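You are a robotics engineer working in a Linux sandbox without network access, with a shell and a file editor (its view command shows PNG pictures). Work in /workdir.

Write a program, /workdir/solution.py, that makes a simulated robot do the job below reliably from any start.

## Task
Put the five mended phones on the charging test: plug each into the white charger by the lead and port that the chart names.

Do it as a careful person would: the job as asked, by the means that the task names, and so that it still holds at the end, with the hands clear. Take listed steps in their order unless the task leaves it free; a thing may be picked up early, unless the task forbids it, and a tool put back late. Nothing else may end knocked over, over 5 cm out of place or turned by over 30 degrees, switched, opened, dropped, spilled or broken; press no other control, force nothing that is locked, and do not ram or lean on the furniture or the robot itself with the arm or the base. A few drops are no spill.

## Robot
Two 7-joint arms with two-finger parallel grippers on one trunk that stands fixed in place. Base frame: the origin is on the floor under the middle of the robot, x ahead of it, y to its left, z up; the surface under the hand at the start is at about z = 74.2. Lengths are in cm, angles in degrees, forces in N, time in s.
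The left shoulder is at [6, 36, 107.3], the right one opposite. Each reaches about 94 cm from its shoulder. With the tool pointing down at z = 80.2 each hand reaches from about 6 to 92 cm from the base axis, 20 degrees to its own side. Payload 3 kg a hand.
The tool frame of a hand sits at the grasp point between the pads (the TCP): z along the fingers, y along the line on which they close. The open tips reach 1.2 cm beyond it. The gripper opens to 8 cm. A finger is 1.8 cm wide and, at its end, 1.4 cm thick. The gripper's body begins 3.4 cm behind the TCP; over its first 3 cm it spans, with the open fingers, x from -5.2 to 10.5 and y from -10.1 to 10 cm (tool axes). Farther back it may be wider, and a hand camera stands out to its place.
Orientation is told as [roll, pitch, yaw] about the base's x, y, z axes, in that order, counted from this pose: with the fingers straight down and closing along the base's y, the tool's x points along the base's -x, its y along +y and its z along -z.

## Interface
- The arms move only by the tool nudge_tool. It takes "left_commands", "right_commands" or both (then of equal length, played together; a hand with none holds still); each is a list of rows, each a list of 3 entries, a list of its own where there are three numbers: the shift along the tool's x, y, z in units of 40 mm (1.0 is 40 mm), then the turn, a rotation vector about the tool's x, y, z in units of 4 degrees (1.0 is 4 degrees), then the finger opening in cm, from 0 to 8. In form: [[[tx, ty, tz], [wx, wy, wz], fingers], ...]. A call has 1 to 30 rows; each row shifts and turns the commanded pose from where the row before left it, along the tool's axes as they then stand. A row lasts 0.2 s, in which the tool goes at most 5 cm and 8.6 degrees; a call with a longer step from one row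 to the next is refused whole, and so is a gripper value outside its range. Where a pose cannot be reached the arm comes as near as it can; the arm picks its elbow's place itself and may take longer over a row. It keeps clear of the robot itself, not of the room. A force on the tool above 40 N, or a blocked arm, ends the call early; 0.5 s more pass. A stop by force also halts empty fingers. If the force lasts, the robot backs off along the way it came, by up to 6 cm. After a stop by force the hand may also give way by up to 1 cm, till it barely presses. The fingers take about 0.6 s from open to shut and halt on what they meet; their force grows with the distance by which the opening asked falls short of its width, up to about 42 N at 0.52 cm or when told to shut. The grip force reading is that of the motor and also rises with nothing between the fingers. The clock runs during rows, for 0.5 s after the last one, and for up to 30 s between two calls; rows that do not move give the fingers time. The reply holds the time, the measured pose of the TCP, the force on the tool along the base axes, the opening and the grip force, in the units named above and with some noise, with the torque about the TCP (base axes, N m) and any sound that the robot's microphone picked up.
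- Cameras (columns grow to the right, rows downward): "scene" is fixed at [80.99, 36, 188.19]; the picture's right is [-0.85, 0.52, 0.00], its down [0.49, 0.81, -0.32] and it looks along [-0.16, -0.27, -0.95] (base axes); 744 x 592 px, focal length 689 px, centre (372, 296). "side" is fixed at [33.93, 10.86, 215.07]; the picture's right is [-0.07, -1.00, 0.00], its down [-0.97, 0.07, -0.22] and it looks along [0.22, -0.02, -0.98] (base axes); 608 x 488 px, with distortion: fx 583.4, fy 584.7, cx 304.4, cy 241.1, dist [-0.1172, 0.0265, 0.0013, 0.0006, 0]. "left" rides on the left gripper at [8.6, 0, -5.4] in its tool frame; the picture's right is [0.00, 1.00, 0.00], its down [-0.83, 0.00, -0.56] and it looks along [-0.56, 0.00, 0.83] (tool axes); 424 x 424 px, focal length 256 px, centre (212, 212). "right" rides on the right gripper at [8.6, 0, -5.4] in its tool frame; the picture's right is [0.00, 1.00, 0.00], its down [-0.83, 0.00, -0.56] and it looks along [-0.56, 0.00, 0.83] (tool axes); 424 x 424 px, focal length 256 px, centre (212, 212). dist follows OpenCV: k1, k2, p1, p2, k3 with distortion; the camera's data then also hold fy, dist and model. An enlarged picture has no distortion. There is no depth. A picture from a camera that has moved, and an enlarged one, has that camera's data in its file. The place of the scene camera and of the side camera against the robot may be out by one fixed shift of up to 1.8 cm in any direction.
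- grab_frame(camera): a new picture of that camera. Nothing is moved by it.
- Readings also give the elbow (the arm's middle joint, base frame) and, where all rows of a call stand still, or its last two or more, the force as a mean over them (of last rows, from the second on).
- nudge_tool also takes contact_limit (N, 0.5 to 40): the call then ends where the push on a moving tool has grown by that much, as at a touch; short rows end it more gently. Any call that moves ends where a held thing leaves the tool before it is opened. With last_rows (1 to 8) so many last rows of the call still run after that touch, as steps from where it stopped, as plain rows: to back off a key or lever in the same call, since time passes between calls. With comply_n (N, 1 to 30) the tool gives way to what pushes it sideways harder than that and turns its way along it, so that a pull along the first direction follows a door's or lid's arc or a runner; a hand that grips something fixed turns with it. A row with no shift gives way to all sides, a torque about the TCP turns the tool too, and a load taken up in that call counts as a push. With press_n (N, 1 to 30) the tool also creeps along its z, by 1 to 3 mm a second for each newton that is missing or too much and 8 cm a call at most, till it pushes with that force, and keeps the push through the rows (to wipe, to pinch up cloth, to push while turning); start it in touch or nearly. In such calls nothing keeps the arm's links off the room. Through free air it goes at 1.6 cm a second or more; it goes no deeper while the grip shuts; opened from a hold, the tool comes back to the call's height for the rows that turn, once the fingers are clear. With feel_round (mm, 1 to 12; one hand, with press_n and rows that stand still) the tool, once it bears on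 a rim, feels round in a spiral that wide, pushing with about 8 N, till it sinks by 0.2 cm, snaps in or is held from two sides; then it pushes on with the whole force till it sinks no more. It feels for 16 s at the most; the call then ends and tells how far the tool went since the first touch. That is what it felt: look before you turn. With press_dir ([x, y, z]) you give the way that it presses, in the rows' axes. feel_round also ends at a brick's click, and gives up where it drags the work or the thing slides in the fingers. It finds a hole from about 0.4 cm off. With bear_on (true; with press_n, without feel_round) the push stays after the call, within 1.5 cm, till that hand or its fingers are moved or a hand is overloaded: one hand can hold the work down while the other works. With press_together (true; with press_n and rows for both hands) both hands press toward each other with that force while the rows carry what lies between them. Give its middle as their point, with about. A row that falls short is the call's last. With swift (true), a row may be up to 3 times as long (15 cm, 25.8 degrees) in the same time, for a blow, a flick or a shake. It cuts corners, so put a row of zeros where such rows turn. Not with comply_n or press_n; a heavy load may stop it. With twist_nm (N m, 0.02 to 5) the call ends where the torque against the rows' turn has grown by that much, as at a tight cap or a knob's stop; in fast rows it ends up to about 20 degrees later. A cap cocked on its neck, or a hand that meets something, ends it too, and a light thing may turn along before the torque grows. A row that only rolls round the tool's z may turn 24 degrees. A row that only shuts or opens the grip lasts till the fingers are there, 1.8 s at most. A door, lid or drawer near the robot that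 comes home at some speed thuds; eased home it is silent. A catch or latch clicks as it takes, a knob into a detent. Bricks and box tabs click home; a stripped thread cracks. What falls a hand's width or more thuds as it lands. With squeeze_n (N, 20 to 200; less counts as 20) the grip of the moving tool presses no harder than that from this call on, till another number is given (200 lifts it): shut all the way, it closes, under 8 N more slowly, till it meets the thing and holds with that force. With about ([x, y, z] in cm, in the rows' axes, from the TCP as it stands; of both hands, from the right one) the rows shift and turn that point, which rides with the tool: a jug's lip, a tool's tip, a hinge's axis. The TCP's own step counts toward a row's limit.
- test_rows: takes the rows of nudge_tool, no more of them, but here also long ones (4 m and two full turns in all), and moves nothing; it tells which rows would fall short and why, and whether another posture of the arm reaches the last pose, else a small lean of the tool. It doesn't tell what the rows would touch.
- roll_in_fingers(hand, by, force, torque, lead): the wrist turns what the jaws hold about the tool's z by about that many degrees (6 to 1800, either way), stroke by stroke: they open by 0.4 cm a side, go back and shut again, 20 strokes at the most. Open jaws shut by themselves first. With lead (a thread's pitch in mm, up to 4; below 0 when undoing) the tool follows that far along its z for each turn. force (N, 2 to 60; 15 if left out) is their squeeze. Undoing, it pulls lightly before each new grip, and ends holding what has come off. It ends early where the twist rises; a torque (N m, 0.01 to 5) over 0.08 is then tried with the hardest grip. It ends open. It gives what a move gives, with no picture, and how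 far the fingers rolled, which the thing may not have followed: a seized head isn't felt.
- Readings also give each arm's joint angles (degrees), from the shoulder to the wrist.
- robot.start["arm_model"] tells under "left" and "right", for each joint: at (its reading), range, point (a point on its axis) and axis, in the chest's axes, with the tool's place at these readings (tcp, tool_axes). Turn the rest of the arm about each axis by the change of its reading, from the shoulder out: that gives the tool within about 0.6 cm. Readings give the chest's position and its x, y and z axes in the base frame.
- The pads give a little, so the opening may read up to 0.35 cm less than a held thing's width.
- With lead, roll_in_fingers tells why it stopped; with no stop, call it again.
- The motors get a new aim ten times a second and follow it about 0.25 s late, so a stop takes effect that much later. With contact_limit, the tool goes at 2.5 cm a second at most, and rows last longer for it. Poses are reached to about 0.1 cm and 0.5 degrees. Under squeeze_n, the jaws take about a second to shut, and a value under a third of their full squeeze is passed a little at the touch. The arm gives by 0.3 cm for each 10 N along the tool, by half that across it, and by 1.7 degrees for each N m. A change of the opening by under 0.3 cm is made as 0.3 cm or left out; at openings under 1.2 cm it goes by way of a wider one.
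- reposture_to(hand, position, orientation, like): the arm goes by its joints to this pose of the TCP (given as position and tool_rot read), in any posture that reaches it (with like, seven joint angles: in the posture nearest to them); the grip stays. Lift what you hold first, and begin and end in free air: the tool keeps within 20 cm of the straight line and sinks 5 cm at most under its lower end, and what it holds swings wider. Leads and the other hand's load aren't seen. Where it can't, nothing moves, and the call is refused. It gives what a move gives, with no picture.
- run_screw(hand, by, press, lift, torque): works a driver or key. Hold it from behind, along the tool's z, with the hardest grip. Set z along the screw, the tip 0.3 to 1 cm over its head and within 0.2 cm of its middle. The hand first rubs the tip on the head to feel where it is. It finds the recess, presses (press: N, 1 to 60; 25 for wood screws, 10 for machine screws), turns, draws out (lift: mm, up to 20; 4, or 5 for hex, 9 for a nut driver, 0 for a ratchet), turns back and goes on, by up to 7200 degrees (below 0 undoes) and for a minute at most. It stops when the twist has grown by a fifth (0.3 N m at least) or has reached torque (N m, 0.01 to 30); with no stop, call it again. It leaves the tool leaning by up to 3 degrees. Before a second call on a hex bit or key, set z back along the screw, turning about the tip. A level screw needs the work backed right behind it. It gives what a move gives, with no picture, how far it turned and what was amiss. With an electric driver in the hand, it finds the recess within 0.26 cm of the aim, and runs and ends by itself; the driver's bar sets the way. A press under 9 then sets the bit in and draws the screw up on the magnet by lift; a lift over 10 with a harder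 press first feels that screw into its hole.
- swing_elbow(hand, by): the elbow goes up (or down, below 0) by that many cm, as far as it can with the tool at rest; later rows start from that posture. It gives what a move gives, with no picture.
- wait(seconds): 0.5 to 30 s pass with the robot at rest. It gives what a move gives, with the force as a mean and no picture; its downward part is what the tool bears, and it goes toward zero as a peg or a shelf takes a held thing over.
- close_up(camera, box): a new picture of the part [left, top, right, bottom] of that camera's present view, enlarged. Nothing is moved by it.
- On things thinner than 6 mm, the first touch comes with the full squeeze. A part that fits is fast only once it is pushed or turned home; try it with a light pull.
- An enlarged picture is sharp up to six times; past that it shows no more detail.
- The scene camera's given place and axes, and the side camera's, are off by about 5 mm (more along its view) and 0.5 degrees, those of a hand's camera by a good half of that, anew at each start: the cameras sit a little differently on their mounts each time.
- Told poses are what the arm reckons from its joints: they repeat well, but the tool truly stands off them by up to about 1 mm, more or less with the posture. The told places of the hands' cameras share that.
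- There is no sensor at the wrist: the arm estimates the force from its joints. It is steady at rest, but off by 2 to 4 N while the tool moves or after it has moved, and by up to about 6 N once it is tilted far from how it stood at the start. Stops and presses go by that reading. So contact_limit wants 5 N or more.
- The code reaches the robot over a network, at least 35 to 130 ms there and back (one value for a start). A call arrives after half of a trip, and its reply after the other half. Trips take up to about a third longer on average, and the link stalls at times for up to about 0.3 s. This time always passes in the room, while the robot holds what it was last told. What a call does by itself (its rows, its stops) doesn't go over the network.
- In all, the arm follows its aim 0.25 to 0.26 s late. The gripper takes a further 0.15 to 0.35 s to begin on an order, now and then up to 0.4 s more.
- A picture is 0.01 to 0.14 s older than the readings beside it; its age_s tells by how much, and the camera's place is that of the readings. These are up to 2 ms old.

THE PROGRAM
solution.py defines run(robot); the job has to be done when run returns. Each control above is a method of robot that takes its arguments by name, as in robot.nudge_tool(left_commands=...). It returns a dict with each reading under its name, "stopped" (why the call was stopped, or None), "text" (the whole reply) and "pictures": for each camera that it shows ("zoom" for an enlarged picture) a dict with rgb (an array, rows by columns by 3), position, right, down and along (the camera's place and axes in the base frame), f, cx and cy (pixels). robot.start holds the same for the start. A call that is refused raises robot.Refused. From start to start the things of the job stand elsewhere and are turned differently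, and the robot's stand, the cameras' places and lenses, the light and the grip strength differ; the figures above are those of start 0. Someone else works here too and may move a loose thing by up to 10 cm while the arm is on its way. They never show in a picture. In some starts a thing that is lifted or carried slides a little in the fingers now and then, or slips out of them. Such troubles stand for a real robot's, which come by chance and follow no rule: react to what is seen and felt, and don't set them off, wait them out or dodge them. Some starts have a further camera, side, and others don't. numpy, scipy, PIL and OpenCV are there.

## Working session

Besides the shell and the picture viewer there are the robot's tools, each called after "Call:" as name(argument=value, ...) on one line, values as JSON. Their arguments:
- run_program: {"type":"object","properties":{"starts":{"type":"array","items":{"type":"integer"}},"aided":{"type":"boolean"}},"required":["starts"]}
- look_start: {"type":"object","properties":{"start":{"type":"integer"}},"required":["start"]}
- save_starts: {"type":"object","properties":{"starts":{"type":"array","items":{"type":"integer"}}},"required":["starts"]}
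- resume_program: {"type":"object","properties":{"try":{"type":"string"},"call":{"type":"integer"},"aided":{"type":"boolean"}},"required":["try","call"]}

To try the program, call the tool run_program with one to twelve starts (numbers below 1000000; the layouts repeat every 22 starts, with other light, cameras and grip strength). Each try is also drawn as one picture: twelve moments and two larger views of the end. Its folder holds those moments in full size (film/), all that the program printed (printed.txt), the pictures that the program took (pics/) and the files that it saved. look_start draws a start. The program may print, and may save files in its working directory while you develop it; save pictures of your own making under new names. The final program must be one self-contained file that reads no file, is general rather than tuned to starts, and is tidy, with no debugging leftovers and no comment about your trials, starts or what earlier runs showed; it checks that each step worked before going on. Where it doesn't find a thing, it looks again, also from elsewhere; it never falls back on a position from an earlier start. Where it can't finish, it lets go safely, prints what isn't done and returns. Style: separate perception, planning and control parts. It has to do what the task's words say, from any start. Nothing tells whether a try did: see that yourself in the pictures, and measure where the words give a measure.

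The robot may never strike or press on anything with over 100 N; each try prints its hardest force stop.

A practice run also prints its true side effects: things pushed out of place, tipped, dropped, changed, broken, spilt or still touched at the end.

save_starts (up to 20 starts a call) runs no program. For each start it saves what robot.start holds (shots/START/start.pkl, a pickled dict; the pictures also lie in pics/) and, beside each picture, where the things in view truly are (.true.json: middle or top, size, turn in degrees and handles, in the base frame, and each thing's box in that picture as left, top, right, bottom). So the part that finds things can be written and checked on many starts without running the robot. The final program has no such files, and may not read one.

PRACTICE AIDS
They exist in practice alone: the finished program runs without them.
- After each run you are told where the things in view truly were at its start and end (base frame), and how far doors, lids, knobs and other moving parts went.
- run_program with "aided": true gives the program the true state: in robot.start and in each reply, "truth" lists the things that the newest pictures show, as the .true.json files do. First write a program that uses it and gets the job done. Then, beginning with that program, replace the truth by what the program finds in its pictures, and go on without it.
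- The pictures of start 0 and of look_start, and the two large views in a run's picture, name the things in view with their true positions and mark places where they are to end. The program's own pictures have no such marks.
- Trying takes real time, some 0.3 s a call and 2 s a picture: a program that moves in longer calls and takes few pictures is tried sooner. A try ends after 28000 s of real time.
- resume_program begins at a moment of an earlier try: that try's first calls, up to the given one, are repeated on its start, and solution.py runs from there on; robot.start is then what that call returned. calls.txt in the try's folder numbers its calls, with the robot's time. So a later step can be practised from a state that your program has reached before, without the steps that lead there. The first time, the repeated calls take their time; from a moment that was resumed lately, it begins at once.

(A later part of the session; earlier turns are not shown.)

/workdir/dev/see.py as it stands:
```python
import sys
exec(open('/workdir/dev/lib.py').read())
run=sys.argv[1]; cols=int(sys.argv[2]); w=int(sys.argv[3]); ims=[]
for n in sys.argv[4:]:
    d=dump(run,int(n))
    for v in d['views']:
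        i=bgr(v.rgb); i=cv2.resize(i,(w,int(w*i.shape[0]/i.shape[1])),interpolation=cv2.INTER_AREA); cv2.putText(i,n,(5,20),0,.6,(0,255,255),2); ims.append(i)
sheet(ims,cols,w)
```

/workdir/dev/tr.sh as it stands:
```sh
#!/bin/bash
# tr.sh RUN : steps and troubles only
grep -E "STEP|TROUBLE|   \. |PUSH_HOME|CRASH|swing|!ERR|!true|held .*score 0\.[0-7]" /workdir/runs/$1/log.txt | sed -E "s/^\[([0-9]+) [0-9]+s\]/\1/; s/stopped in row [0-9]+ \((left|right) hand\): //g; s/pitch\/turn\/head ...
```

Call:
run_program(starts=[111,112,114,116,117,118,119,122,125,126,87,131], aided=true)

```text
start 111: the program ran to its end; ended at 1093 s after 533 calls; force stops 0; side effects: none; picture: runs/052_start111/film.png
truly, at the start (base frame, cm): green lead middle [79.9, 29.8, 74.4]; large green plug middle [78.0, 19.5, 74.6], turned -178.0 degrees; oval green plug middle [82.4, 19.6, 74.5], turned -178.0 degrees; red lead middle [66.5, 28.6, 74.4]; large red plug middle [62.8, 18.7, 74.6], turned 172.0 degrees; small red plug middle [67.2, 18.2, 74.5], turned 172.0 degrees; yellow lead middle [57.4, -3.5, 74.3]; large yellow plug middle [58.5, 7.0, 74.5], turned -18.0 degrees; oval yellow plug middle [62.7, 5.6, 74.5], turned -18.0 degrees; white lead middle [55.1, -16.8, 74.3]; large white plug middle [51.1, -7.2, 74.4], turned 10.0 degrees; small white plug middle [55.5, -6.5, 74.4], turned 11.0 degrees; blue lead middle [70.9, -19.0, 74.4]; large blue plug middle [68.2, -8.9, 74.6], turned 3.0 degrees; oval blue plug middle [72.6, -8.7, 74.5], turned 3.0 degrees; main board middle [67.5, -44.3, 75.6], turned -90.0 degrees
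truly, at the end (base frame, cm): green lead middle [69.7, 10.4, 76.7]; large green plug middle [74.7, 2.6, 76.4], turned 90.0 degrees; oval green plug middle [80.5, 14.2, 80.0], turned 90.0 degrees; red lead middle [68.4, 2.9, 76.5]; large red plug middle [74.7, -4.6, 76.4], turned -90.0 degrees; small red plug middle [80.4, 6.6, 80.0], turned -90.0 degrees; yellow lead middle [68.3, 0.9, 76.3]; large yellow plug middle [74.8, 6.2, 76.4], turned -90.0 degrees; oval yellow plug middle [80.5, -1.0, 80.0], turned -90.0 degrees; white lead middle [68.9, -11.1, 76.4]; large white plug middle [74.7, -8.2, 76.4], turned -90.0 degrees; small white plug middle [80.4, -8.6, 80.1], turned -90.0 degrees; blue lead middle [68.7, -10.1, 76.3]; large blue plug middle [74.8, -1.0, 76.4], turned -90.0 degrees; oval blue plug middle [80.4, -16.2, 80.0], turned -90.0 degrees
All five phones are plugged in as the chart says.

start 112: the program ran to its end; ended at 1119 s after 561 calls; force stops 0; side effects: none; picture: runs/052_start112/film.png
truly, at the start (base frame, cm): green lead middle [58.5, 34.4, 74.4]; large green plug middle [58.2, 23.9, 74.6], turned -170.0 degrees; oval green plug middle [62.5, 24.7, 74.5], turned -170.0 degrees; red lead middle [47.1, 22.9, 74.2]; large red plug middle [46.5, 12.5, 74.4], turned -171.0 degrees; small red plug middle [50.9, 13.2, 74.3], turned -171.0 degrees; yellow lead middle [62.0, 0.5, 74.4]; large yellow plug middle [59.8, 10.8, 74.6], turned 0.0 degrees; oval yellow plug middle [64.2, 10.7, 74.5], turned 0.0 degrees; white lead middle [51.7, -11.2, 74.3]; large white plug middle [48.9, -1.2, 74.4], turned 3.0 degrees; small white plug middle [53.2, -1.0, 74.3], turned 4.0 degrees; blue lead middle [62.0, -14.1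, 74.5]; large blue plug middle [58.6, -4.2, 74.6], turned 7.0 degrees; oval blue plug middle [63.0, -3.7, 74.6], turned 7.0 degrees; main board middle [62.5, -34.3, 75.6], turned -90.0 degrees
truly, at the end (base frame, cm): green lead middle [63.5, 20.3, 76.3]; large green plug middle [69.7, 12.6, 76.4], turned -90.0 degrees; oval green plug middle [75.4, 24.2, 80.0], turned -90.0 degrees; red lead middle [64.8, 11.9, 76.9]; large red plug middle [69.7, 5.4, 76.4], turned -90.0 degrees; small red plug middle [75.4, 16.6, 80.0], turned -90.0 degrees; yellow lead middle [63.3, 10.8, 76.2]; large yellow plug middle [69.8, 16.2, 76.4], turned -90.0 degrees; oval yellow plug middle [75.4, 9.0, 80.0], turned -90.0 degrees; white lead middle [64.4, -1.9, 76.4]; large white plug middle [69.7, 1.8, 76.4], turned -90.0 degrees; small white plug middle [75.4, 1.4, 80.1], turned -90.0 degrees; blue lead middle [63.7, -0.1, 76.4]; large blue plug middle [69.8, 9.0, 76.4], turned -90.0 degrees; oval blue plug middle [75.4, -6.2, 80.0], turned -90.0 degrees
All five phones are plugged in as the chart says.

start 114: the program ran to its end; ended at 1015 s after 531 calls; force stops 0; side effects: none; picture: runs/052_start114/film.png
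truly, at the start (base frame, cm): green lead middle [58.0, 35.3, 74.4]; large green plug middle [52.6, 26.3, 74.6], turned 161.0 degrees; oval green plug middle [56.7, 24.9, 74.5], turned 161.0 degrees; red lead middle [47.9, 37.7, 74.4]; large red plug middle [43.9, 28.0, 74.6], turned 170.0 degrees; small red plug middle [48.3, 27.4, 74.5], turned 170.0 degrees; yellow lead middle [49.5, 9.4, 74.4]; large yellow plug middle [49.5, 18.4, 74.6], turned -13.0 degrees; oval yellow plug middle [53.7, 17.4, 74.5], turned -13.0 degrees; white lead middle [39.0, -13.0, 74.2]; large white plug middle [41.7, -2.9, 74.4], turned -27.0 degrees; small white plug middle [45.6, -4.9, 74.5], turned -27.0 degrees; blue lead middle [54.0, -5.9, 74.4]; large blue plug middle [48.7, 3.1, 74.6], turned 19.0 degrees; oval blue plug middle [52.9, 4.5, 74.6], turned 18.0 degrees; mended phone middle [72.5, -6.2, 80.0], turned -90.0 degrees
truly, at the end (base frame, cm): green lead middle [53.5, 20.3, 76.3]; large green plug middle [59.8, 12.6, 76.4], turned -90.0 degrees; oval green plug middle [65.4, 24.2, 80.0], turned -90.0 degrees; red lead middle [53.5, 12.8, 76.4]; large red plug middle [59.7, 5.4, 76.4], turned -91.0 degrees; small red plug middle [65.4, 16.6, 80.0], turned -90.0 degrees; yellow lead middle [53.7, 12.2, 76.1]; large yellow plug middle [59.7, 16.2, 76.4], turned -90.0 degrees; oval yellow plug middle [65.4, 9.0, 80.0], turned -90.0 degrees; white lead middle [53.5, -0.4, 76.3]; large white plug middle [59.7, 1.8, 76.4], turned -90.0 degrees; small white plug middle [65.4, 1.3, 80.0], turned -90.0 degrees; blue lead middle [53.7, 0.0, 76.4]; large blue plug middle [59.7, 9.0, 76.4], turned -90.0 degrees; oval blue plug middle [65.4, -6.2, 80.0], turned -90.0 degrees
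Trying again: the plug does not go in
All five phones are plugged in as the chart says.

start 116: the program ran to its end; ended at 2341 s after 1230 calls; force stops 0; side effects: none; picture: runs/052_start116/film.png
truly, at the start (base frame, cm): green lead middle [78.2, 34.2, 74.4]; large green plug middle [74.0, 24.6, 74.6], turned 169.0 degrees; oval green plug middle [78.4, 23.8, 74.5], turned 169.0 degrees; red lead middle [69.9, 26.6, 74.4]; large red plug middle [63.1, 18.7, 74.6], turned 152.0 degrees; small red plug middle [67.0, 16.7, 74.5], turned 152.0 degrees; yellow lead middle [63.8, -4.4, 74.5]; large yellow plug middle [59.2, 4.5, 74.6], turned -6.0 degrees; oval yellow plug middle [63.5, 4.0, 74.5], turned -6.0 degrees; white lead middle [58.0, -20.3, 74.3]; large white plug middle [58.5, -9.9, 74.5], turned -15.0 degrees; small white plug middle [62.7, -11.1, 74.5], turned -15.0 degrees; blue lead middle [73.6, -14.3, 74.4]; large blue plug middle [68.3, -5.2, 74.6], turned 18.0 degrees; oval blue plug middle [72.5, -3.9, 74.5], turned 18.0 degrees; mended phone middle [87.5, -11.2, 80.0], turned -90.0 degrees
truly, at the end (base frame, cm): green lead middle [63.4, 16.3, 76.1]; large green plug middle [74.4, 7.2, 76.4], turned 106.0 degrees; oval green plug middle [58.7, 28.8, 74.7], turned 4.0 degrees; red lead middle [68.4, 7.7, 76.3]; large red plug middle [74.7, 0.4, 76.4], turned -90.0 degrees; small red plug middle [80.4, 11.6, 80.0], turned -90.0 degrees; yellow lead middle [70.0, 3.7, 76.5]; large yellow plug middle [74.7, 11.2, 76.4], turned -90.0 degrees; oval yellow plug middle [80.4, 4.0, 80.0], turned -90.0 degrees; white lead middle [69.7, -7.0, 76.1]; large white plug middle [74.8, -3.2, 76.4], turned -90.0 degrees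; small white plug middle [80.4, -3.6, 80.1], turned -90.0 degrees; blue lead middle [71.1, -4.5, 77.3]; large blue plug middle [74.7, 4.0, 76.4], turned -90.0 degrees; oval blue plug middle [80.4, -11.2, 80.0], turned -90.0 degrees
Trying again: the fingers do not hold the lead properly: 0.59 cm
Trying again: the fingers do not hold the lead properly: 0.62 cm
Trying again: the fingers do not hold the lead properly: 0.62 cm
Trying again: a move was stopped: stopped in row 4 (left hand): the force on the tool changed by as much as was asked; the commanded pose now lies on the row's line, as far along as the tool got
Trying again: the fingers do not hold the lead properly: 0.0 cm
Trying again: the fingers do not hold the lead properly: 0.0 cm
Trying again: a move was stopped: stopped in row 27 (left hand): the force on the tool changed by as much as was asked; the commanded pose now lies on the row's line, as far along as the tool got
Trying again: the fingers do not hold the lead properly: 0.62 cm
Trying again: the fingers do not hold the lead properly: 0.62 cm
Stopped: dev abort
Not done: the small plug of the lead for phone 1 from the left.

start 117: the program ran to its end; ended at 1035 s after 523 calls; force stops 0; side effects: none; picture: runs/052_start117/film.png
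truly, at the start (base frame, cm): green lead middle [72.0, 29.2, 74.4]; large green plug middle [70.0, 18.9, 74.6], turned -179.0 degrees; oval green plug middle [74.4, 19.0, 74.5], turned -179.0 degrees; red lead middle [45.2, 17.4, 74.2]; large red plug middle [47.0, 7.1, 74.4], turned -158.0 degrees; small red plug middle [51.1, 8.8, 74.3], turned -158.0 degrees; yellow lead middle [59.9, -12.7, 74.4]; large yellow plug middle [60.9, -1.9, 74.6], turned -33.0 degrees; oval yellow plug middle [64.6, -4.4, 74.5], turned -33.0 degrees; white lead middle [56.3, -23.0, 74.4]; large white plug middle [51.7, -13.6, 74.4], turned 14.0 degrees; small white plug middle [56.0, -12.6, 74.5], turned 14.0 degrees; blue lead middle [64.5, -22.9, 74.4]; large blue plug middle [63.0, -12.5, 74.6], turned -4.0 degrees; oval blue plug middle [67.4, -12.8, 74.5], turned -4.0 degrees; mended phone middle [82.5, -16.2, 80.0], turned -90.0 degrees
truly, at the end (base frame, cm): green lead middle [63.5, 10.3, 76.3]; large green plug middle [69.7, 2.6, 76.4], turned -90.0 degrees; oval green plug middle [75.4, 14.2, 80.0], turned -90.0 degrees; red lead middle [63.5, 2.8, 76.3]; large red plug middle [69.7, -4.6, 76.4], turned -90.0 degrees; small red plug middle [75.4, 6.6, 80.0], turned -90.0 degrees; yellow lead middle [63.1, 1.5, 76.6]; large yellow plug middle [69.7, 6.2, 76.4], turned -90.0 degrees; oval yellow plug middle [75.4, -1.1, 80.1], turned -90.0 degrees; white lead middle [63.4, -9.7, 76.4]; large white plug middle [69.7, -8.2, 76.4], turned -90.0 degrees; small white plug middle [75.4, -8.6, 80.1], turned -90.0 degrees; blue lead middle [63.8, -10.2, 76.4]; large blue plug middle [69.8, -1.0, 76.4], turned -90.0 degrees; oval blue plug middle [75.4, -16.2, 80.0], turned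 -90.0 degrees
All five phones are plugged in as the chart says.

start 118: the program ran to its end; ended at 1087 s after 521 calls; force stops 0; side effects: none; picture: runs/052_start118/film.png
truly, at the start (base frame, cm): green lead middle [75.0, 41.0, 74.4]; large green plug middle [70.0, 31.8, 74.6], turned 164.0 degrees; oval green plug middle [74.2, 30.5, 74.5], turned 164.0 degrees; red lead middle [52.7, 38.5, 74.3]; large red plug middle [51.6, 28.1, 74.4], turned -174.0 degrees; small red plug middle [55.9, 28.6, 74.5], turned -174.0 degrees; yellow lead middle [59.9, 4.9, 74.5]; large yellow plug middle [58.8, 11.9, 74.6], turned 16.0 degrees; oval yellow plug middle [63.0, 13.1, 74.5], turned 16.0 degrees; white lead middle [61.2, -9.3, 74.4]; large white plug middle [53.9, -1.9, 74.6], turned 31.0 degrees; small white plug middle [57.7, 0.5, 74.5], turned 32.0 degrees; blue lead middle [59.7, -14.1, 74.6]; large blue plug middle [63.9, -4.5, 74.6], turned -37.0 degrees; oval blue plug middle [68.0, -7.6, 74.6], turned -39.0 degrees; main board middle [62.5, -29.3, 75.6], turned -90.0 degrees
truly, at the end (base frame, cm): green lead middle [63.6, 25.4, 76.3]; large green plug middle [69.8, 17.6, 76.4], turned -90.0 degrees; oval green plug middle [75.5, 29.2, 80.0], turned -90.0 degrees; red lead middle [63.5, 17.4, 76.1]; large red plug middle [69.7, 10.4, 76.4], turned -90.0 degrees; small red plug middle [75.4, 21.6, 80.0], turned -90.0 degrees; yellow lead middle [63.9, 18.8, 76.6]; large yellow plug middle [69.7, 21.2, 76.4], turned -90.0 degrees; oval yellow plug middle [75.4, 14.0, 80.0], turned -90.0 degrees; white lead middle [63.7, 4.1, 76.3]; large white plug middle [69.8, 6.8, 76.4], turned -90.0 degrees; small white plug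 middle [75.4, 6.3, 80.1], turned -89.0 degrees; blue lead middle [63.8, 4.8, 76.4]; large blue plug middle [69.8, 14.0, 76.4], turned -90.0 degrees; oval blue plug middle [75.4, -1.2, 80.0], turned -90.0 degrees
All five phones are plugged in as the chart says.

start 119: the program ran to its end; ended at 1018 s after 534 calls; force stops 0; side effects: none; picture: runs/052_start119/film.png
truly, at the start (base frame, cm): green lead middle [60.9, 25.5, 74.4]; large green plug middle [62.6, 15.1, 74.6], turned -159.0 degrees; oval green plug middle [66.7, 16.8, 74.5], turned -159.0 degrees; red lead middle [51.5, 25.4, 74.4]; large red plug middle [49.8, 15.0, 74.6], turned -177.0 degrees; small red plug middle [54.2, 15.3, 74.5], turned -177.0 degrees; yellow lead middle [51.8, -15.7, 74.4]; large yellow plug middle [48.2, -5.9, 74.4], turned -20.0 degrees; oval yellow plug middle [52.3, -7.4, 74.5], turned -20.0 degrees; white lead middle [46.4, -24.0, 74.2]; large white plug middle [45.4, -13.6, 74.4], turned -6.0 degrees; small white plug middle [49.7, -14.2, 74.5], turned -6.0 degrees; blue lead middle [66.9, -32.3, 74.4]; large blue plug middle [64.4, -22.2, 74.6], turned 2.0 degrees; oval blue plug middle [68.8, -22.1, 74.5], turned 2.0 degrees; mended phone middle [77.5, 14.2, 80.0], turned -90.0 degrees
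truly, at the end (base frame, cm): green lead middle [58.6, 10.4, 76.2]; large green plug middle [64.8, 2.6, 76.4], turned -90.0 degrees; oval green plug middle [70.4, 14.2, 80.0], turned -90.0 degrees; red lead middle [58.4, 2.8, 76.3]; large red plug middle [64.7, -4.6, 76.4], turned -90.0 degrees; small red plug middle [70.4, 6.6, 80.0], turned -90.0 degrees; yellow lead middle [59.2, -0.8, 76.4]; large yellow plug middle [64.7, 6.2, 76.4], turned -90.0 degrees; oval yellow plug middle [70.4, -1.0, 80.1], turned -90.0 degrees; white lead middle [58.4, -9.7, 76.3]; large white plug middle [64.7, -8.2, 76.4], turned -90.0 degrees; small white plug middle [70.4, -8.7, 80.1], turned -90.0 degrees; blue lead middle [58.8, -10.2, 76.4]; large blue plug middle [64.8, -1.0, 76.4], turned -90.0 degrees; oval blue plug middle [70.4, -16.2, 80.0], turned -90.0 degrees
All five phones are plugged in as the chart says.

start 122: the program ran to its end; ended at 1203 s after 580 calls; force stops 0; side effects: none; picture: runs/052_start122/film.png
truly, at the start (base frame, cm): green lead middle [68.6, 28.9, 74.4]; large green plug middle [67.8, 18.5, 74.6], turned -172.0 degrees; oval green plug middle [72.2, 19.1, 74.5], turned -172.0 degrees; red lead middle [43.3, 12.2, 74.2]; large red plug middle [41.6, 1.8, 74.4], turned -177.0 degrees; small red plug middle [46.0, 2.1, 74.3], turned -177.0 degrees; yellow lead middle [57.4, 2.9, 74.4]; large yellow plug middle [58.0, 13.4, 74.6], turned -16.0 degrees; oval yellow plug middle [62.3, 12.1, 74.5], turned -16.0 degrees; white lead middle [60.1, -30.3, 74.4]; large white plug middle [53.7, -22.1, 74.6], turned 26.0 degrees; small white plug middle [57.7, -20.2, 74.5], turned 26.0 degrees; blue lead middle [67.9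, -27.9, 74.4]; large blue plug middle [64.2, -18.1, 74.6], turned 8.0 degrees; oval blue plug middle [68.6, -17.5, 74.5], turned 8.0 degrees; mended phone middle [77.5, 14.2, 80.0], turned -90.0 degrees
truly, at the end (base frame, cm): green lead middle [58.6, 10.3, 76.4]; large green plug middle [64.7, 2.6, 76.4], turned -90.0 degrees; oval green plug middle [70.5, 14.2, 80.0], turned -90.0 degrees; red lead middle [58.4, 2.9, 76.5]; large red plug middle [64.7, -4.6, 76.4], turned -90.0 degrees; small red plug middle [70.4, 6.6, 80.0], turned -90.0 degrees; yellow lead middle [58.4, 0.2, 76.2]; large yellow plug middle [64.7, 6.2, 76.4], turned -90.0 degrees; oval yellow plug middle [70.4, -1.1, 80.0], turned -90.0 degrees; white lead middle [58.3, -9.6, 76.3]; large white plug middle [64.7, -8.2, 76.4], turned -90.0 degrees; small white plug middle [70.4, -8.6, 80.1], turned -90.0 degrees; blue lead middle [59.9, -10.4, 77.3]; large blue plug middle [64.7, -1.0, 76.4], turned 90.0 degrees; oval blue plug middle [70.4, -16.2, 80.0], turned 90.0 degrees
All five phones are plugged in as the chart says.

start 125: the program ran to its end; ended at 1445 s after 709 calls; force stops 0; side effects: none; picture: runs/052_start125/film.png
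truly, at the start (base frame, cm): green lead middle [75.0, 29.5, 74.4]; large green plug middle [70.7, 19.9, 74.6], turned 168.0 degrees; oval green plug middle [75.1, 19.0, 74.5], turned 168.0 degrees; red lead middle [65.8, 28.5, 74.4]; large red plug middle [62.4, 18.6, 74.6], turned 173.0 degrees; small red plug middle [66.8, 18.2, 74.5], turned 173.0 degrees; yellow lead middle [67.1, -9.5, 74.4]; large yellow plug middle [67.6, 0.9, 74.6], turned -15.0 degrees; oval yellow plug middle [71.9, -0.2, 74.5], turned -15.0 degrees; white lead middle [56.4, -24.4, 74.3]; large white plug middle [56.9, -14.0, 74.4], turned -15.0 degrees; small white plug middle [61.1, -15.2, 74.5], turned -15.0 degrees; blue lead middle [74.2, -30.8, 74.4]; large blue plug middle [76.1, -20.5, 74.6], turned -23.0 degrees; oval blue plug middle [80.2, -22.2, 74.5], turned -23.0 degrees; main board middle [67.5, -44.3, 75.6], turned -90.0 degrees
truly, at the end (base frame, cm): green lead middle [69.8, 10.4, 76.6]; large green plug middle [74.7, 2.6, 76.4], turned 90.0 degrees; oval green plug middle [80.5, 14.2, 80.0], turned 90.0 degrees; red lead middle [68.4, 2.7, 76.3]; large red plug middle [74.7, -4.6, 76.4], turned -90.0 degrees; small red plug middle [80.4, 6.5, 80.0], turned -90.0 degrees; yellow lead middle [69.0, 3.6, 76.7]; large yellow plug middle [74.8, 6.2, 76.4], turned -90.0 degrees; oval yellow plug middle [80.5, -1.0, 80.0], turned -90.0 degrees; white lead middle [68.5, -10.2, 76.5]; large white plug middle [74.7, -8.2, 76.4], turned -90.0 degrees; small white plug middle [80.4, -8.6, 80.1], turned -90.0 degrees; blue lead middle [68.8, -10.3, 76.4]; large blue plug middle [74.7, -1.0, 76.4], turned -90.0 degrees; oval blue plug middle [80.5, -16.2, 80.0], turned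 -90.0 degrees
Trying again: the plug does not go in
All five phones are plugged in as the chart says.

start 126: the program ran to its end; ended at 2284 s after 1049 calls; force stops 0; side effects: none; picture: runs/052_start126/film.png
truly, at the start (base frame, cm): green lead middle [70.0, 37.2, 74.4]; large green plug middle [64.6, 28.2, 74.6], turned 161.0 degrees; oval green plug middle [68.8, 26.8, 74.5], turned 161.0 degrees; red lead middle [48.4, 34.7, 74.2]; large red plug middle [48.2, 24.3, 74.4], turned -169.0 degrees; small red plug middle [52.5, 25.1, 74.3], turned -169.0 degrees; yellow lead middle [53.4, 15.2, 74.3]; large yellow plug middle [56.7, 25.2, 74.6], turned -30.0 degrees; oval yellow plug middle [60.5, 23.0, 74.5], turned -30.0 degrees; white lead middle [63.9, 0.4, 74.5]; large white plug middle [63.7, 9.8, 74.6], turned 7.0 degrees; small white plug middle [68.1, 10.3, 74.5], turned 7.0 degrees; blue lead middle [62.8, -11.0, 74.4]; large blue plug middle [66.3, -1.2, 74.6], turned -32.0 degrees; oval blue plug middle [70.0, -3.5, 74.5], turned -32.0 degrees; mended phone middle [82.5, 29.2, 80.0], turned -90.0 degrees
truly, at the end (base frame, cm): green lead middle [63.4, 25.3, 76.3]; large green plug middle [69.7, 17.6, 76.4], turned -91.0 degrees; oval green plug middle [75.4, 29.2, 80.0], turned -90.0 degrees; red lead middle [63.4, 17.9, 76.4]; large red plug middle [69.7, 10.4, 76.4], turned -91.0 degrees; small red plug middle [75.4, 21.6, 80.0], turned -90.0 degrees; yellow lead middle [63.4, 15.3, 76.2]; large yellow plug middle [69.7, 21.2, 76.4], turned -90.0 degrees; oval yellow plug middle [75.4, 14.0, 80.0], turned -90.0 degrees; white lead middle [63.4, 5.2, 76.6]; large white plug middle [69.7, 6.8, 76.4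], turned -90.0 degrees; small white plug middle [75.4, 6.4, 80.1], turned -90.0 degrees; blue lead middle [63.6, 4.9, 76.7]; large blue plug middle [69.7, 14.0, 76.4], turned -90.0 degrees; oval blue plug middle [75.4, -1.2, 80.0], turned -90.0 degrees
Trying again: the plug does not go in
Trying again: the plug does not go in
Trying again: the plug does not go in
Trying again: the plug does not go in
Trying again: the lead is not where it was seen
Trying again: the fingers do not hold the lead properly: 0.0 cm
Trying again: the fingers do not hold the lead properly: 0.0 cm
Trying again: the fingers do not hold the lead properly: 0.24 cm
All five phones are plugged in as the chart says.

start 87: the program ran to its end; ended at 1195 s after 632 calls; force stops 0; side effects: none; picture: runs/052_start87/film.png
truly, at the start (base frame, cm): green lead middle [66.3, 23.9, 74.4]; large green plug middle [62.9, 14.0, 74.6], turned 173.0 degrees; oval green plug middle [67.3, 13.5, 74.5], turned 173.0 degrees; red lead middle [55.9, 12.3, 74.4]; large red plug middle [54.1, 2.0, 74.6], turned -178.0 degrees; small red plug middle [58.5, 2.3, 74.5], turned -178.0 degrees; yellow lead middle [62.6, -15.8, 74.4]; large yellow plug middle [60.3, -5.7, 74.6], turned 2.0 degrees; oval yellow plug middle [64.4, -5.4, 74.5], turned -4.0 degrees; white lead middle [54.2, -13.8, 74.3]; large white plug middle [49.3, -4.6, 74.4], turned 16.0 degrees; small white plug middle [53.4, -3.5, 74.4], turned 17.0 degrees; blue lead middle [72.4, -30.6, 74.4]; large blue plug middle [70.5, -20.3, 74.6], turned -2.0 degrees; oval blue plug middle [74.9, -20.5, 74.5], turned -2.0 degrees; mended phone middle [82.5, 14.2, 80.0], turned -90.0 degrees
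truly, at the end (base frame, cm): green lead middle [63.5, 10.1, 76.2]; large green plug middle [69.7, 2.6, 76.4], turned -90.0 degrees; oval green plug middle [75.4, 14.2, 80.0], turned -90.0 degrees; red lead middle [63.3, 1.4, 76.2]; large red plug middle [69.7, -4.6, 76.4], turned -90.0 degrees; small red plug middle [75.4, 6.6, 80.0], turned -90.0 degrees; yellow lead middle [63.5, 0.4, 76.5]; large yellow plug middle [69.7, 6.2, 76.4], turned -90.0 degrees; oval yellow plug middle [75.4, -1.0, 80.0], turned -90.0 degrees; white lead middle [63.4, -9.8, 76.5]; large white plug middle [69.7, -8.2, 76.4], turned -91.0 degrees; small white plug middle [75.4, -8.6, 80.1], turned -90.0 degrees; blue lead middle [63.8, -10.2, 76.3]; large blue plug middle [69.7, -1.0, 76.4], turned -90.0 degrees; oval blue plug middle [75.4, -16.2, 80.0], turned -90.0 degrees
All five phones are plugged in as the chart says.

start 131: the program ran to its end; ended at 1168 s after 628 calls; force stops 0; side effects: none; picture: runs/052_start131/film.png
truly, at the start (base frame, cm): green lead middle [66.3, 23.9, 74.4]; large green plug middle [62.9, 14.0, 74.6], turned 173.0 degrees; oval green plug middle [67.3, 13.5, 74.5], turned 173.0 degrees; red lead middle [55.9, 12.3, 74.4]; large red plug middle [54.1, 2.0, 74.6], turned -178.0 degrees; small red plug middle [58.5, 2.3, 74.5], turned -178.0 degrees; yellow lead middle [62.6, -15.8, 74.4]; large yellow plug middle [60.3, -5.7, 74.6], turned 2.0 degrees; oval yellow plug middle [64.4, -5.4, 74.5], turned -4.0 degrees; white lead middle [54.2, -13.8, 74.3]; large white plug middle [49.3, -4.6, 74.4], turned 16.0 degrees; small white plug middle [53.4, -3.5, 74.4], turned 17.0 degrees; blue lead middle [72.4,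 -30.6, 74.4]; large blue plug middle [70.5, -20.3, 74.6], turned -2.0 degrees; oval blue plug middle [74.9, -20.5, 74.5], turned -2.0 degrees; mended phone middle [82.5, 14.2, 80.0], turned -90.0 degrees
truly, at the end (base frame, cm): green lead middle [63.4, 9.8, 76.2]; large green plug middle [69.8, 2.6, 76.4], turned -90.0 degrees; oval green plug middle [75.4, 14.1, 80.0], turned -90.0 degrees; red lead middle [63.3, 1.4, 76.4]; large red plug middle [69.7, -4.6, 76.4], turned -90.0 degrees; small red plug middle [75.4, 6.6, 80.0], turned -90.0 degrees; yellow lead middle [63.4, 0.7, 76.4]; large yellow plug middle [69.8, 6.2, 76.4], turned -90.0 degrees; oval yellow plug middle [75.4, -1.1, 80.0], turned -90.0 degrees; white lead middle [63.4, -9.8, 76.5]; large white plug middle [69.7, -8.2, 76.4], turned -90.0 degrees; small white plug middle [75.4, -8.7, 80.1], turned -90.0 degrees; blue lead middle [63.8, -10.4, 76.3]; large blue plug middle [69.7, -1.0, 76.4], turned -90.0 degrees; oval blue plug middle [75.4, -16.2, 80.0], turned -90.0 degrees
All five phones are plugged in as the chart says.
```

```bash
cd /workdir; rm -rf runs/*/pics; W=190 dev/tr.sh 052_start116 | tail -75
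```

```text
199 SCENE d018 gL(7,21,-104) gS(2,20,-99) rS(16,19,74) yS(29,-8,-143) wS(16,-21,-43) bL(12,-10,109) bS(-) !true [ 8.2 -7.8] z74.5 t90
199 STEP gLl cost 34.8 cord 2 at [5.8,25.3] pth -15 0 -99 goal ([20,28.5],0) way [([35,28],-67),([29,15],-2)]
233 SCENE d020 gL(17,28,2) gS(34,31,127|0.8) rS(16,19,73) yS(29,-8,-144) wS(16,-21,-44) bL(12,-10,108) bS(-) !true [ 8.2 -7.8] z74.5 t90
233 STEP gLl cost 20.2 at [17.0,28.2] pth -15 0 2  way [([21,24],-98),([23,11],-63)]
273 SCENE d025 gS(22,18,81) rS(16,19,73) yS(29,-8,-145) wS(16,-21,-43) bL(12,-10,108) bS(-) !true [ 8.2 -7.8] z74.5 t90
273 STEP bLr cost 53.9 cord 19 at [3.5,-22] pth -15 180 -90 goal ([36.4,-30],0) 
303 STEP bLr cost 37.4 cord 3 at [24.8,-20.2] pth -15 0 49 goal ([19.5,-15],0) way [([36,-14],-71),([32,-26],-11)]
338 STEP bLl cost 21.2 at [15.4,-14.9] pth -15 0 -2  way [([31,2],38),([21,10],-2)]
388 STEP wSr cost 0.4 at [17.7,-22.9] pth -15 0 -52  
428 STEP bSr cost 4.8 at [32.7,-4.9] pth -15 0 -124  
468 STEP gSl cost 0 at [21.8,17.5] pth -15 0 82  
507 TROUBLE the fingers do not hold the lead properly: 0.5 cm
512    . l {cl: 8.0} [58.8,20.6,76.2] [0.7,-15.4,79.9] F [-0.3,-1.1,2.5] 0.5 [contact; ]
529 SCENE d058 gS(22,17,86) !ERR 0.2 89 rS(16,19,73) yS(29,-8,-144)
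529 STEP gSl cost 21 at [22.0,17.3] pth -15 0 86  
536 STEP UNKINK ([12.2,30.1],74,22.1)
556 SCENE d060 gS(13,25,59|0.8) !ERR 0.3 14 rS(17,19,69|0.7) yS(29,-8,-145)
556 STEP gSl cost 3 at [12.8,25.1] pth -15 0 59  
562 STEP UNKINK ([36.7,8],157,49)
583 STEP gSl cost 7 at [35.4,7.1] pth -15 0 -155  
589 STEP UNKINK ([36.4,-2.4],178,29.6)
609 STEP gSl cost 7 at [34.9,-2.6] pth -15 0 -133  
615 STEP UNKINK ([34.9,14.7],143,37.2)
635 STEP gSl cost 7 at [33.6,13.8] pth -15 0 -176  
641 STEP UNKINK ([36.4,-2.4],178,49.5)
661 STEP gSl cost 7 at [34.9,-3.1] pth -15 0 -132  
667 STEP UNKINK ([34.9,14.7],143,57.2)
687 STEP gSl cost 7 at [34.3,13.2] pth -15 0 -172  
693 STEP UNKINK None
693 TROUBLE the fingers do not hold the lead properly: 0.6 cm
710 STEP gSl cost 28 at [33.8,13.3] pth -15 0 -172  
716 STEP UNKINK None
716 TROUBLE the fingers do not hold the lead properly: 0.6 cm
733 STEP rSl cost 36 at [16.2,18.5] pth -15 0 74  
769 STEP ySl cost 36.8 at [29.2,-7.7] pth -15 0 -144  
805 STEP gSl cost 46.2 cord 3 at [28.9,12.0] pth -15 180 133 goal ([24.4,-14.9],-147) 
814    . l {cl: 8.0} [54.0,-12.5,84.9] [0.1,-15.1,33.2] F [2.8,-0.4,0.1] 0.2 [heard: pop,contact; ]
814 TROUBLE contact; 
867 SCENE d099 gL(-) !true [6.8 0.9] z75 t90 gS(8,1,12|0.5) !ERR 28.6 78
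879 SCENE d100 gL(-) !true [6.8 0.9] z75 t90 gS(33,14,95) !ERR 0.1 19
892 SCENE d101 gL(-) !true [6.8 0.9] z75 t90 gS(18,-42,84|0.5) !ERR 58.1 30
904 SCENE d102 gL(-) !true [6.8 0.9] z75 t90 gS(33,14,106|0.8)
904 STEP gLl cost 62.8 cord 9 at [26.0,11.1] pth -15 0 -176 goal ([27,-24],0) 
912 TROUBLE the fingers do not hold the lead properly: 0 cm
929 SCENE d104 gL(-) !true [6.8 0.9] z75 t90 gS(8,1,12|0.5) !ERR 28.7 78
941 SCENE d105 gL(-) !true [6.8 0.9] z75 t90 gS(33,14,95) !ERR 0.1 19
954 SCENE d106 gL(-) !true [6.8 0.9] z75 t90 gS(18,-42,84|0.5) !ERR 58.1 30
966 SCENE d107 gL(-) !true [6.8 0.9] z75 t90 gS(33,15,105|0.8)
966 STEP gLl cost 70.7 cord 4 at [30.9,11.9] pth 0 0 152 goal ([21.7,-21.5],-40) way [([28,1],-120),([35,-10],-80)]
974 TROUBLE the fingers do not hold the lead properly: 0 cm
991 SCENE d109 gL(-) !true [6.8 0.9] z75 t90 gS(8,1,12|0.5) !ERR 28.8 78
1003 SCENE d110 gL(-) !true [6.8 0.9] z75 t90 gS(33,15,98) !ERR 0.1 16
1016 SCENE d111 gL(-) !true [6.8 0.9] z75 t90 gS(-) !true [32.9 14.9] z74.8 t65
1028 SCENE d112 gL(-) !true [6.8 0.9] z75 t90 gS(33,15,108)
1028 STEP gLl cost 82.3 cord 13 at [22.1,10.8] pth -15 180 149 goal ([30.4,-24],0) 
1058 SCENE d114 gL(18,-13,46|0.5) !ERR 0.2 90 gS(22,-16,68|0.8) !ERR 0.3 26
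1058 STEP gLl cost 70.5 cord 9 at [24.5,-21.6] pth -15 0 54 goal ([39.3,22.6],40) 
1087 SCENE d116 gL(30,11,-53) gS(34,24,45|0.8) !ERR 0.2 40
1087 STEP gLl cost 58.9 at [29.9,10.9] pth -15 0 -53  way [([28,20],-10),([15,18],-40)]
1106   held d119 [-0.0,0.1] up 1 roll 6 score 0.7 true [-0.0,0.1] up 3
1138 SCENE d122 gS(28,11,120|0.8) !ERR 0.2 63
1138 STEP gSl cost 66.3 cord 3 at [24.7,6.9] pth -15 180 157 goal ([24.4,-14.9],-147) 
1146    . l {cl: 8.0} [53.9,-11.2,84.9] [0.5,-15.2,30.5] F [4.3,0.9,1.2] 0.2 [contact; ]
1146 TROUBLE contact; 
1168 SCENE d124 gS(28,9,48|0.8) !ERR 0.1 53
1168 STEP gSl cost 39 at [27.5,8.8] pth -15 0 48  
1174 STEP UNKINK ([21.5,27.1],95,48.7)
1194 SCENE d126 gS(22,25,75|0.8) !ERR 0.2 15
1194 STEP gSl cost 39 at [21.6,24.8] pth -15 0 75  
1200 STEP UNKINK None
1200 TROUBLE the fingers do not hold the lead properly: 0.6 cm
1217 SCENE d128 gS(22,25,75|0.8) !ERR 0.3 20
1217 STEP gSl cost 60 at [22.0,24.7] pth -15 0 75  
1223 STEP UNKINK None
1223 TROUBLE the fingers do not hold the lead properly: 0.6 cm
```

```bash
cd /workdir && for r in 114 125 126; do echo == $r; grep -E "STEP|held|seat|TROUBLE|grip " runs/052_start$r/log.txt | grep -B9 "does not go in" | cut -c1-135 | sed -E 's/ pitch.*//' | tail -42; done
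```

```text
== 114
[280 582s]   seat True off [0.53, 0.0, -0.1] pushes 0.67s~
[298 599s] STEP red small right cost 0.4 cord 0.0 at [24.22, 17.09]
[306 621s]   grip 1.09 28.3
[317 645s]   held d041 [-0.03, -0.07] up -1.0 roll 0.0 score 0.93 true [0.03, -0.13] up -2
[323 661s]   seat True off [0.28, 0.15, -0.63] pushes 1.66 0.76~
[324 661s]   held d043 [0.04, -0.03] up 3.0 roll 1.0 score 0.69 true [-0.77, 0.13] up 20
[327 670s] STEP STICKS False
[337 684s]   held d046 [-0.48, -0.11] up 23.5 roll 0.0 score 0.96 true [-0.85, 0.15] up 21
[346 696s]   held d049 [-0.48, -0.11] up 23.0 roll 0.0 score 0.96 true [-0.75, 0.1] up 20
[346 696s] TROUBLE the plug does not go in
== 125
[262 523s]   grip 0.15 39.8
[289 593s] STEP green large left cost 21.16 cord 0.0 at [16.97, 28.4]
[297 614s]   grip 1.56 39.6
[310 663s]   held d030 [0.02, 0.19] up -2.0 roll -24.0 score 0.94 true [-0.01, 0.23] up 0
[326 703s]   seat False off [-1.33, 0.08, 0.02] pushes 2.01 2.05 1.82 1.48 1.82 1.48
[334 715s]   held d033 [-0.03, 0.19] up -4.0 roll -26.0 score 0.94 true [-0.07, 0.2] up -2
[352 763s]   seat False off [-1.31, 0.08, 0.01] pushes 1.87 1.47 1.89 1.45 1.88 1.46 1.90 1.46
[360 776s]   held d036 [0.01, 0.16] up -4.5 roll -29.0 score 0.91 true [-0.11, 0.19] up -3
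[377 821s]   seat False off [-1.34, 0.08, 0.24] pushes 1.82 1.48 1.82 1.47 1.81 1.49 1.98
[378 824s] TROUBLE the plug does not go in
== 126
[81 125s]   seat True off [-0.01, -0.03, -0.04] pushes 1.21s
[98 139s] STEP white large right cost 16.11 cord 0.0 at [12.63, -4.44]
[106 165s]   grip 1.52 27.7
[133 233s] STEP white large left cost 8.35 cord 0.0 at [17.34, -6.11]
[139 255s]   grip 1.52 28.1
[152 305s]   held d011 [-0.0, -0.01] up -2.0 roll 1.0 score 0.31 true [-0.04, 0.09] up -10
[159 321s]   held d013 [-0.01, -0.02] up -1.0 roll 1.0 score 0.37 true [-0.02, 0.07] up -10
[166 336s]   held d015 [0.0, 0.0] up -2.5 roll 0.0 score 0.4 true [-0.09, 0.05] up -10
[166 336s] TROUBLE the plug does not go in
--
[232 496s] STEP blue large left cost 21.69 cord 0.0 at [10.22, -15.36]
[238 517s]   grip 1.52 27.4
[252 577s]   held d024 [-0.01, -0.02] up -2.0 roll 0.0 score 0.92 true [-0.03, 0.02] up 0
[256 587s]   seat True off [0.11, -0.03, -0.07] pushes 1.09s
[273 602s] STEP white large left cost 28.47 cord 0.0 at [17.16, -5.87]
[279 620s]   grip 1.52 27.8
[292 672s]   held d029 [0.01, 0.31] up -15.5 roll -1.0 score 0.45 true [-0.03, 0.17] up -14
[299 687s]   held d031 [0.16, 0.53] up -1.0 roll 0.0 score 0.41 true [-0.08, 0.22] up -14
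[306 702s]   held d033 [0.15, 0.52] up -0.5 roll 2.0 score 0.29 true [-0.06, 0.16] up -14
[306 702s] TROUBLE the plug does not go in
--
[405 964s] STEP white large right cost 33.36 cord 2.0 at [20.82, -4.14]
[413 986s]   grip 0.2 28.2
[440 1054s] STEP white large left cost 17.87 cord 0.0 at [17.35, -10.83]
[446 1073s]   grip 1.56 27.9
[459 1124s]   held d046 [-0.23, 0.51] up -15.5 roll -28.0 score 0.66 true [-0.2, 0.37] up -14
[476 1170s]   seat False off [-1.35, 0.06, -0.07] pushes 1.86 1.49 2.05 1.84 1.46 1.77 1.50
[484 1183s]   held d049 [-0.23, 0.5] up -15.5 roll -31.0 score 0.67 true [-0.3, 0.45] up -14
[501 1230s]   seat False off [-1.37, 0.06, 0.1] pushes 1.90 1.48 1.85 1.45 1.83 1.47 1.96
[509 1242s]   held d052 [-0.22, 0.52] up -14.5 roll -33.0 score 0.63 true [-0.35, 0.49] up -13
[509 1242s] TROUBLE the plug does not go in
--
[554 1378s]   held d056 [0.0, 0.41] up -14.0 roll -28.0 score 0.61 true [-0.23, 0.39] up -13
[558 1393s]   seat True off [-0.46, 0.01, -0.05] pushes 1.66
[559 1393s]   held d058 [-0.09, 0.46] up -14.0 roll -25.0 score 0.82 true [-0.36, 0.42] up 1
[569 1413s]   held d060 [-0.14, 0.47] up -14.5 roll -28.0 score 0.62 true [-0.21, 0.38] up -13
[574 1430s]   seat True off [-0.54, 0.0, -0.04] pushes 1.79 1.45
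[575 1430s]   held d062 [-0.04, 0.44] up -14.0 roll -25.0 score 0.82 true [-0.33, 0.43] up 1
[585 1451s]   held d064 [-0.23, 0.5] up -14.5 roll -26.0 score 0.66 true [-0.21, 0.37] up -13
[593 1476s]   seat True off [-0.56, -0.04, -0.02] pushes 1.80 1.49 1.76
[594 1476s]   held d066 [-0.09, 0.46] up -14.0 roll -26.0 score 0.83 true [-0.41, 0.39] up 0
[597 1487s] TROUBLE the plug does not go in
```

```bash
cd /workdir && export OMP_NUM_THREADS=1; sed -n '/^\[468/,/^\[556/p' runs/052_start116/log.txt | cut -c1-190; grep -E "SCENE|aim" runs/052_start116/log.txt | sed -n '/^\[556/,/^\[805/p' | cut -c1-100; cat dev/crop.py
```

```text
[468 1036s] SCENE d049 gS(22,18,82|0.99) rS(16,19,74|0.99) yS(29,-8,-145|0.98) cpu4.7
[468 1036s] STEP green small left cost 0.0 cord 0.0 at [21.85, 17.52] pitch/turn/head -15.0 0.0 82 goal None way []
[471 1046s]   aim d050 err [-0.1, -0.03] -1 z 74.5 tilt 91
[475 1054s]   grip 1.12 36.5
[483 1075s]   port d051 [81.11, 19.21, 80.0] moved [0.5, 0.2, -0.05] score 0.98
[484 1075s]   held d052 [0.03, -0.05] up 0.5 roll 32.0 score 0.9 true [0.1, -0.09] up 0
[490 1091s]   port d053 [81.11, 19.21, 80.01] moved [0.5, 0.2, -0.04] score 0.98
[491 1091s]   held d054 [0.04, -0.04] up 1.0 roll 32.0 score 0.89 true [0.1, -0.02] up 1
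[497 1106s]   port d055 [81.11, 19.21, 80.01] moved [0.5, 0.2, -0.04] score 0.98
[498 1106s]   held d056 [0.08, -0.07] up 0.5 roll 31.0 score 0.85 true [0.1, -0.01] up 0
[500 1113s]   port d057 [81.11, 19.22, 80.03] sight [-0.0, 0.01, 0.02] score 0.99
[507 1133s]   seat True off [-0.18, -0.19, 0.01] pushes 1.63 1.43 1.55 1.33
[507 1133s] TROUBLE the fingers do not hold the lead properly: 0.59 cm
[512 1150s]    . l {'contact_limit': 8.0} [58.87, 20.69, 76.27] [0.7, -15.4, 79.9] F [-0.3, -1.1, 2.5] 0.59 ['stopped in row 5 (left hand): contact; ']
[529 1166s] SCENE d058 gS(22,17,86|0.90) !ERR 0.2 89 rS(16,19,73|0.99) yS(29,-8,-144|0.99) cpu4.1
[529 1166s] STEP green small left cost 21.0 cord 0.0 at [22.03, 17.36] pitch/turn/head -15.0 0.0 86 goal None way []
[532 1175s]   aim d059 err [0.9, -0.99] -88 z 74.7 tilt 85
[536 1183s]   grip 0.59 36.0
[536 1183s] STEP UNKINK ([12.2, 30.1], 74, 22.1)
[556 1211s] SCENE d060 gS(13,25,59|0.89) !ERR 0.3 14 rS(17,19,69|0.75) yS(29,-8,-145|0.98) cpu4.0
[556 1211s] SCENE d060 gS(13,25,59|0.89) !ERR 0.3 14 rS(17,19,69|0.75) yS(29,-8,-145|0.98) cpu4.0
[558 1220s]   aim d061 err [0.24, -0.18] -12 z 74.9 tilt 81
[583 1264s] SCENE d062 gS(35,7,-155|0.99) rS(16,19,74|0.99) yS(29,-8,-144|0.98) cpu4.1
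[585 1275s]   aim d063 err [0.13, -0.07] -9 z 74.7 tilt 83
[609 1310s] SCENE d064 gS(35,-3,-133|0.99) rS(16,19,74|0.99) yS(29,-8,-145|0.98) cpu4.0
[611 1320s]   aim d065 err [-0.01, -0.14] -9 z 74.7 tilt 83
[635 1360s] SCENE d066 gS(34,14,-176|0.99) rS(16,19,74|0.99) yS(29,-8,-144|0.98) cpu3.8
[637 1371s]   aim d067 err [-0.02, -0.1] -9 z 74.7 tilt 84
[661 1410s] SCENE d068 gS(35,-3,-132|0.99) rS(16,19,75|0.99) yS(29,-8,-145|0.99) cpu3.8
[663 1420s]   aim d069 err [-0.02, -0.09] -9 z 74.7 tilt 83
[687 1459s] SCENE d070 gS(34,13,-172|0.99) rS(16,19,74|0.99) yS(29,-8,-145|0.98) cpu3.8
[689 1471s]   aim d071 err [-0.07, -0.12] -9 z 74.7 tilt 84
[710 1495s] SCENE d072 gS(34,13,-172|0.98) rS(16,19,74|0.99) yS(29,-8,-145|0.98) cpu4.3
[712 1508s]   aim d073 err [0.0, -0.1] -9 z 74.7 tilt 84
[733 1532s] SCENE d074 gS(34,14,-171|0.99) rS(16,19,74|0.99) yS(29,-8,-144|0.98) cpu4.3
[735 1543s]   aim d075 err [-0.02, -0.02] 3 z 74.5 tilt 90
[769 1596s] SCENE d079 gS(33,14,-175|0.98) yS(29,-8,-144|0.98) cpu3.4
[771 1607s]   aim d080 err [-0.2, 0.02] 2 z 74.3 tilt 90
[805 1662s] SCENE d084 gS(33,14,-175|0.99) cpu3.1
exec(open('/workdir/dev/lib.py').read())
# crop.py run out aside half n n n : plan-view crops of scene dumps
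run=sys.argv[1]; o,a,h=map(float,sys.argv[2:5]); ims=[]
for n in sys.argv[5:]:
    d=dump(run,int(n)); st=d['station']; c=st.place(o,a)
    pl=Plan(d['view'],MAT_Z+.5,c-h,c+h,400/(2*h)); i=bgr(pl.rgb); cv2.putText(i,n,(5,20),0,.6,(0,255,255),2); ims.append(i)
sheet(ims,4,400)
```

```bash
cd /workdir && export OMP_NUM_THREADS=1; python dev/crop.py 052_start116 22 12 19 20 25 49 58 60 62 64 66; cp v/t.png v/a.png; python dev/see.py 052_start116 6 266 50 52 59 61 63 65 67 71 | tail -1; python - <<'E'
import cv2,numpy as np
a=cv2.imread('/workdir/v/a.png'); b=cv2.imread('/workdir/v/t.png'); b=cv2.resize(b,(a.shape[1],b.shape[0])); cv2.imwrite('/workdir/v/t.png',np.vstack([a,b]))
E
```

```text
(no output)
```

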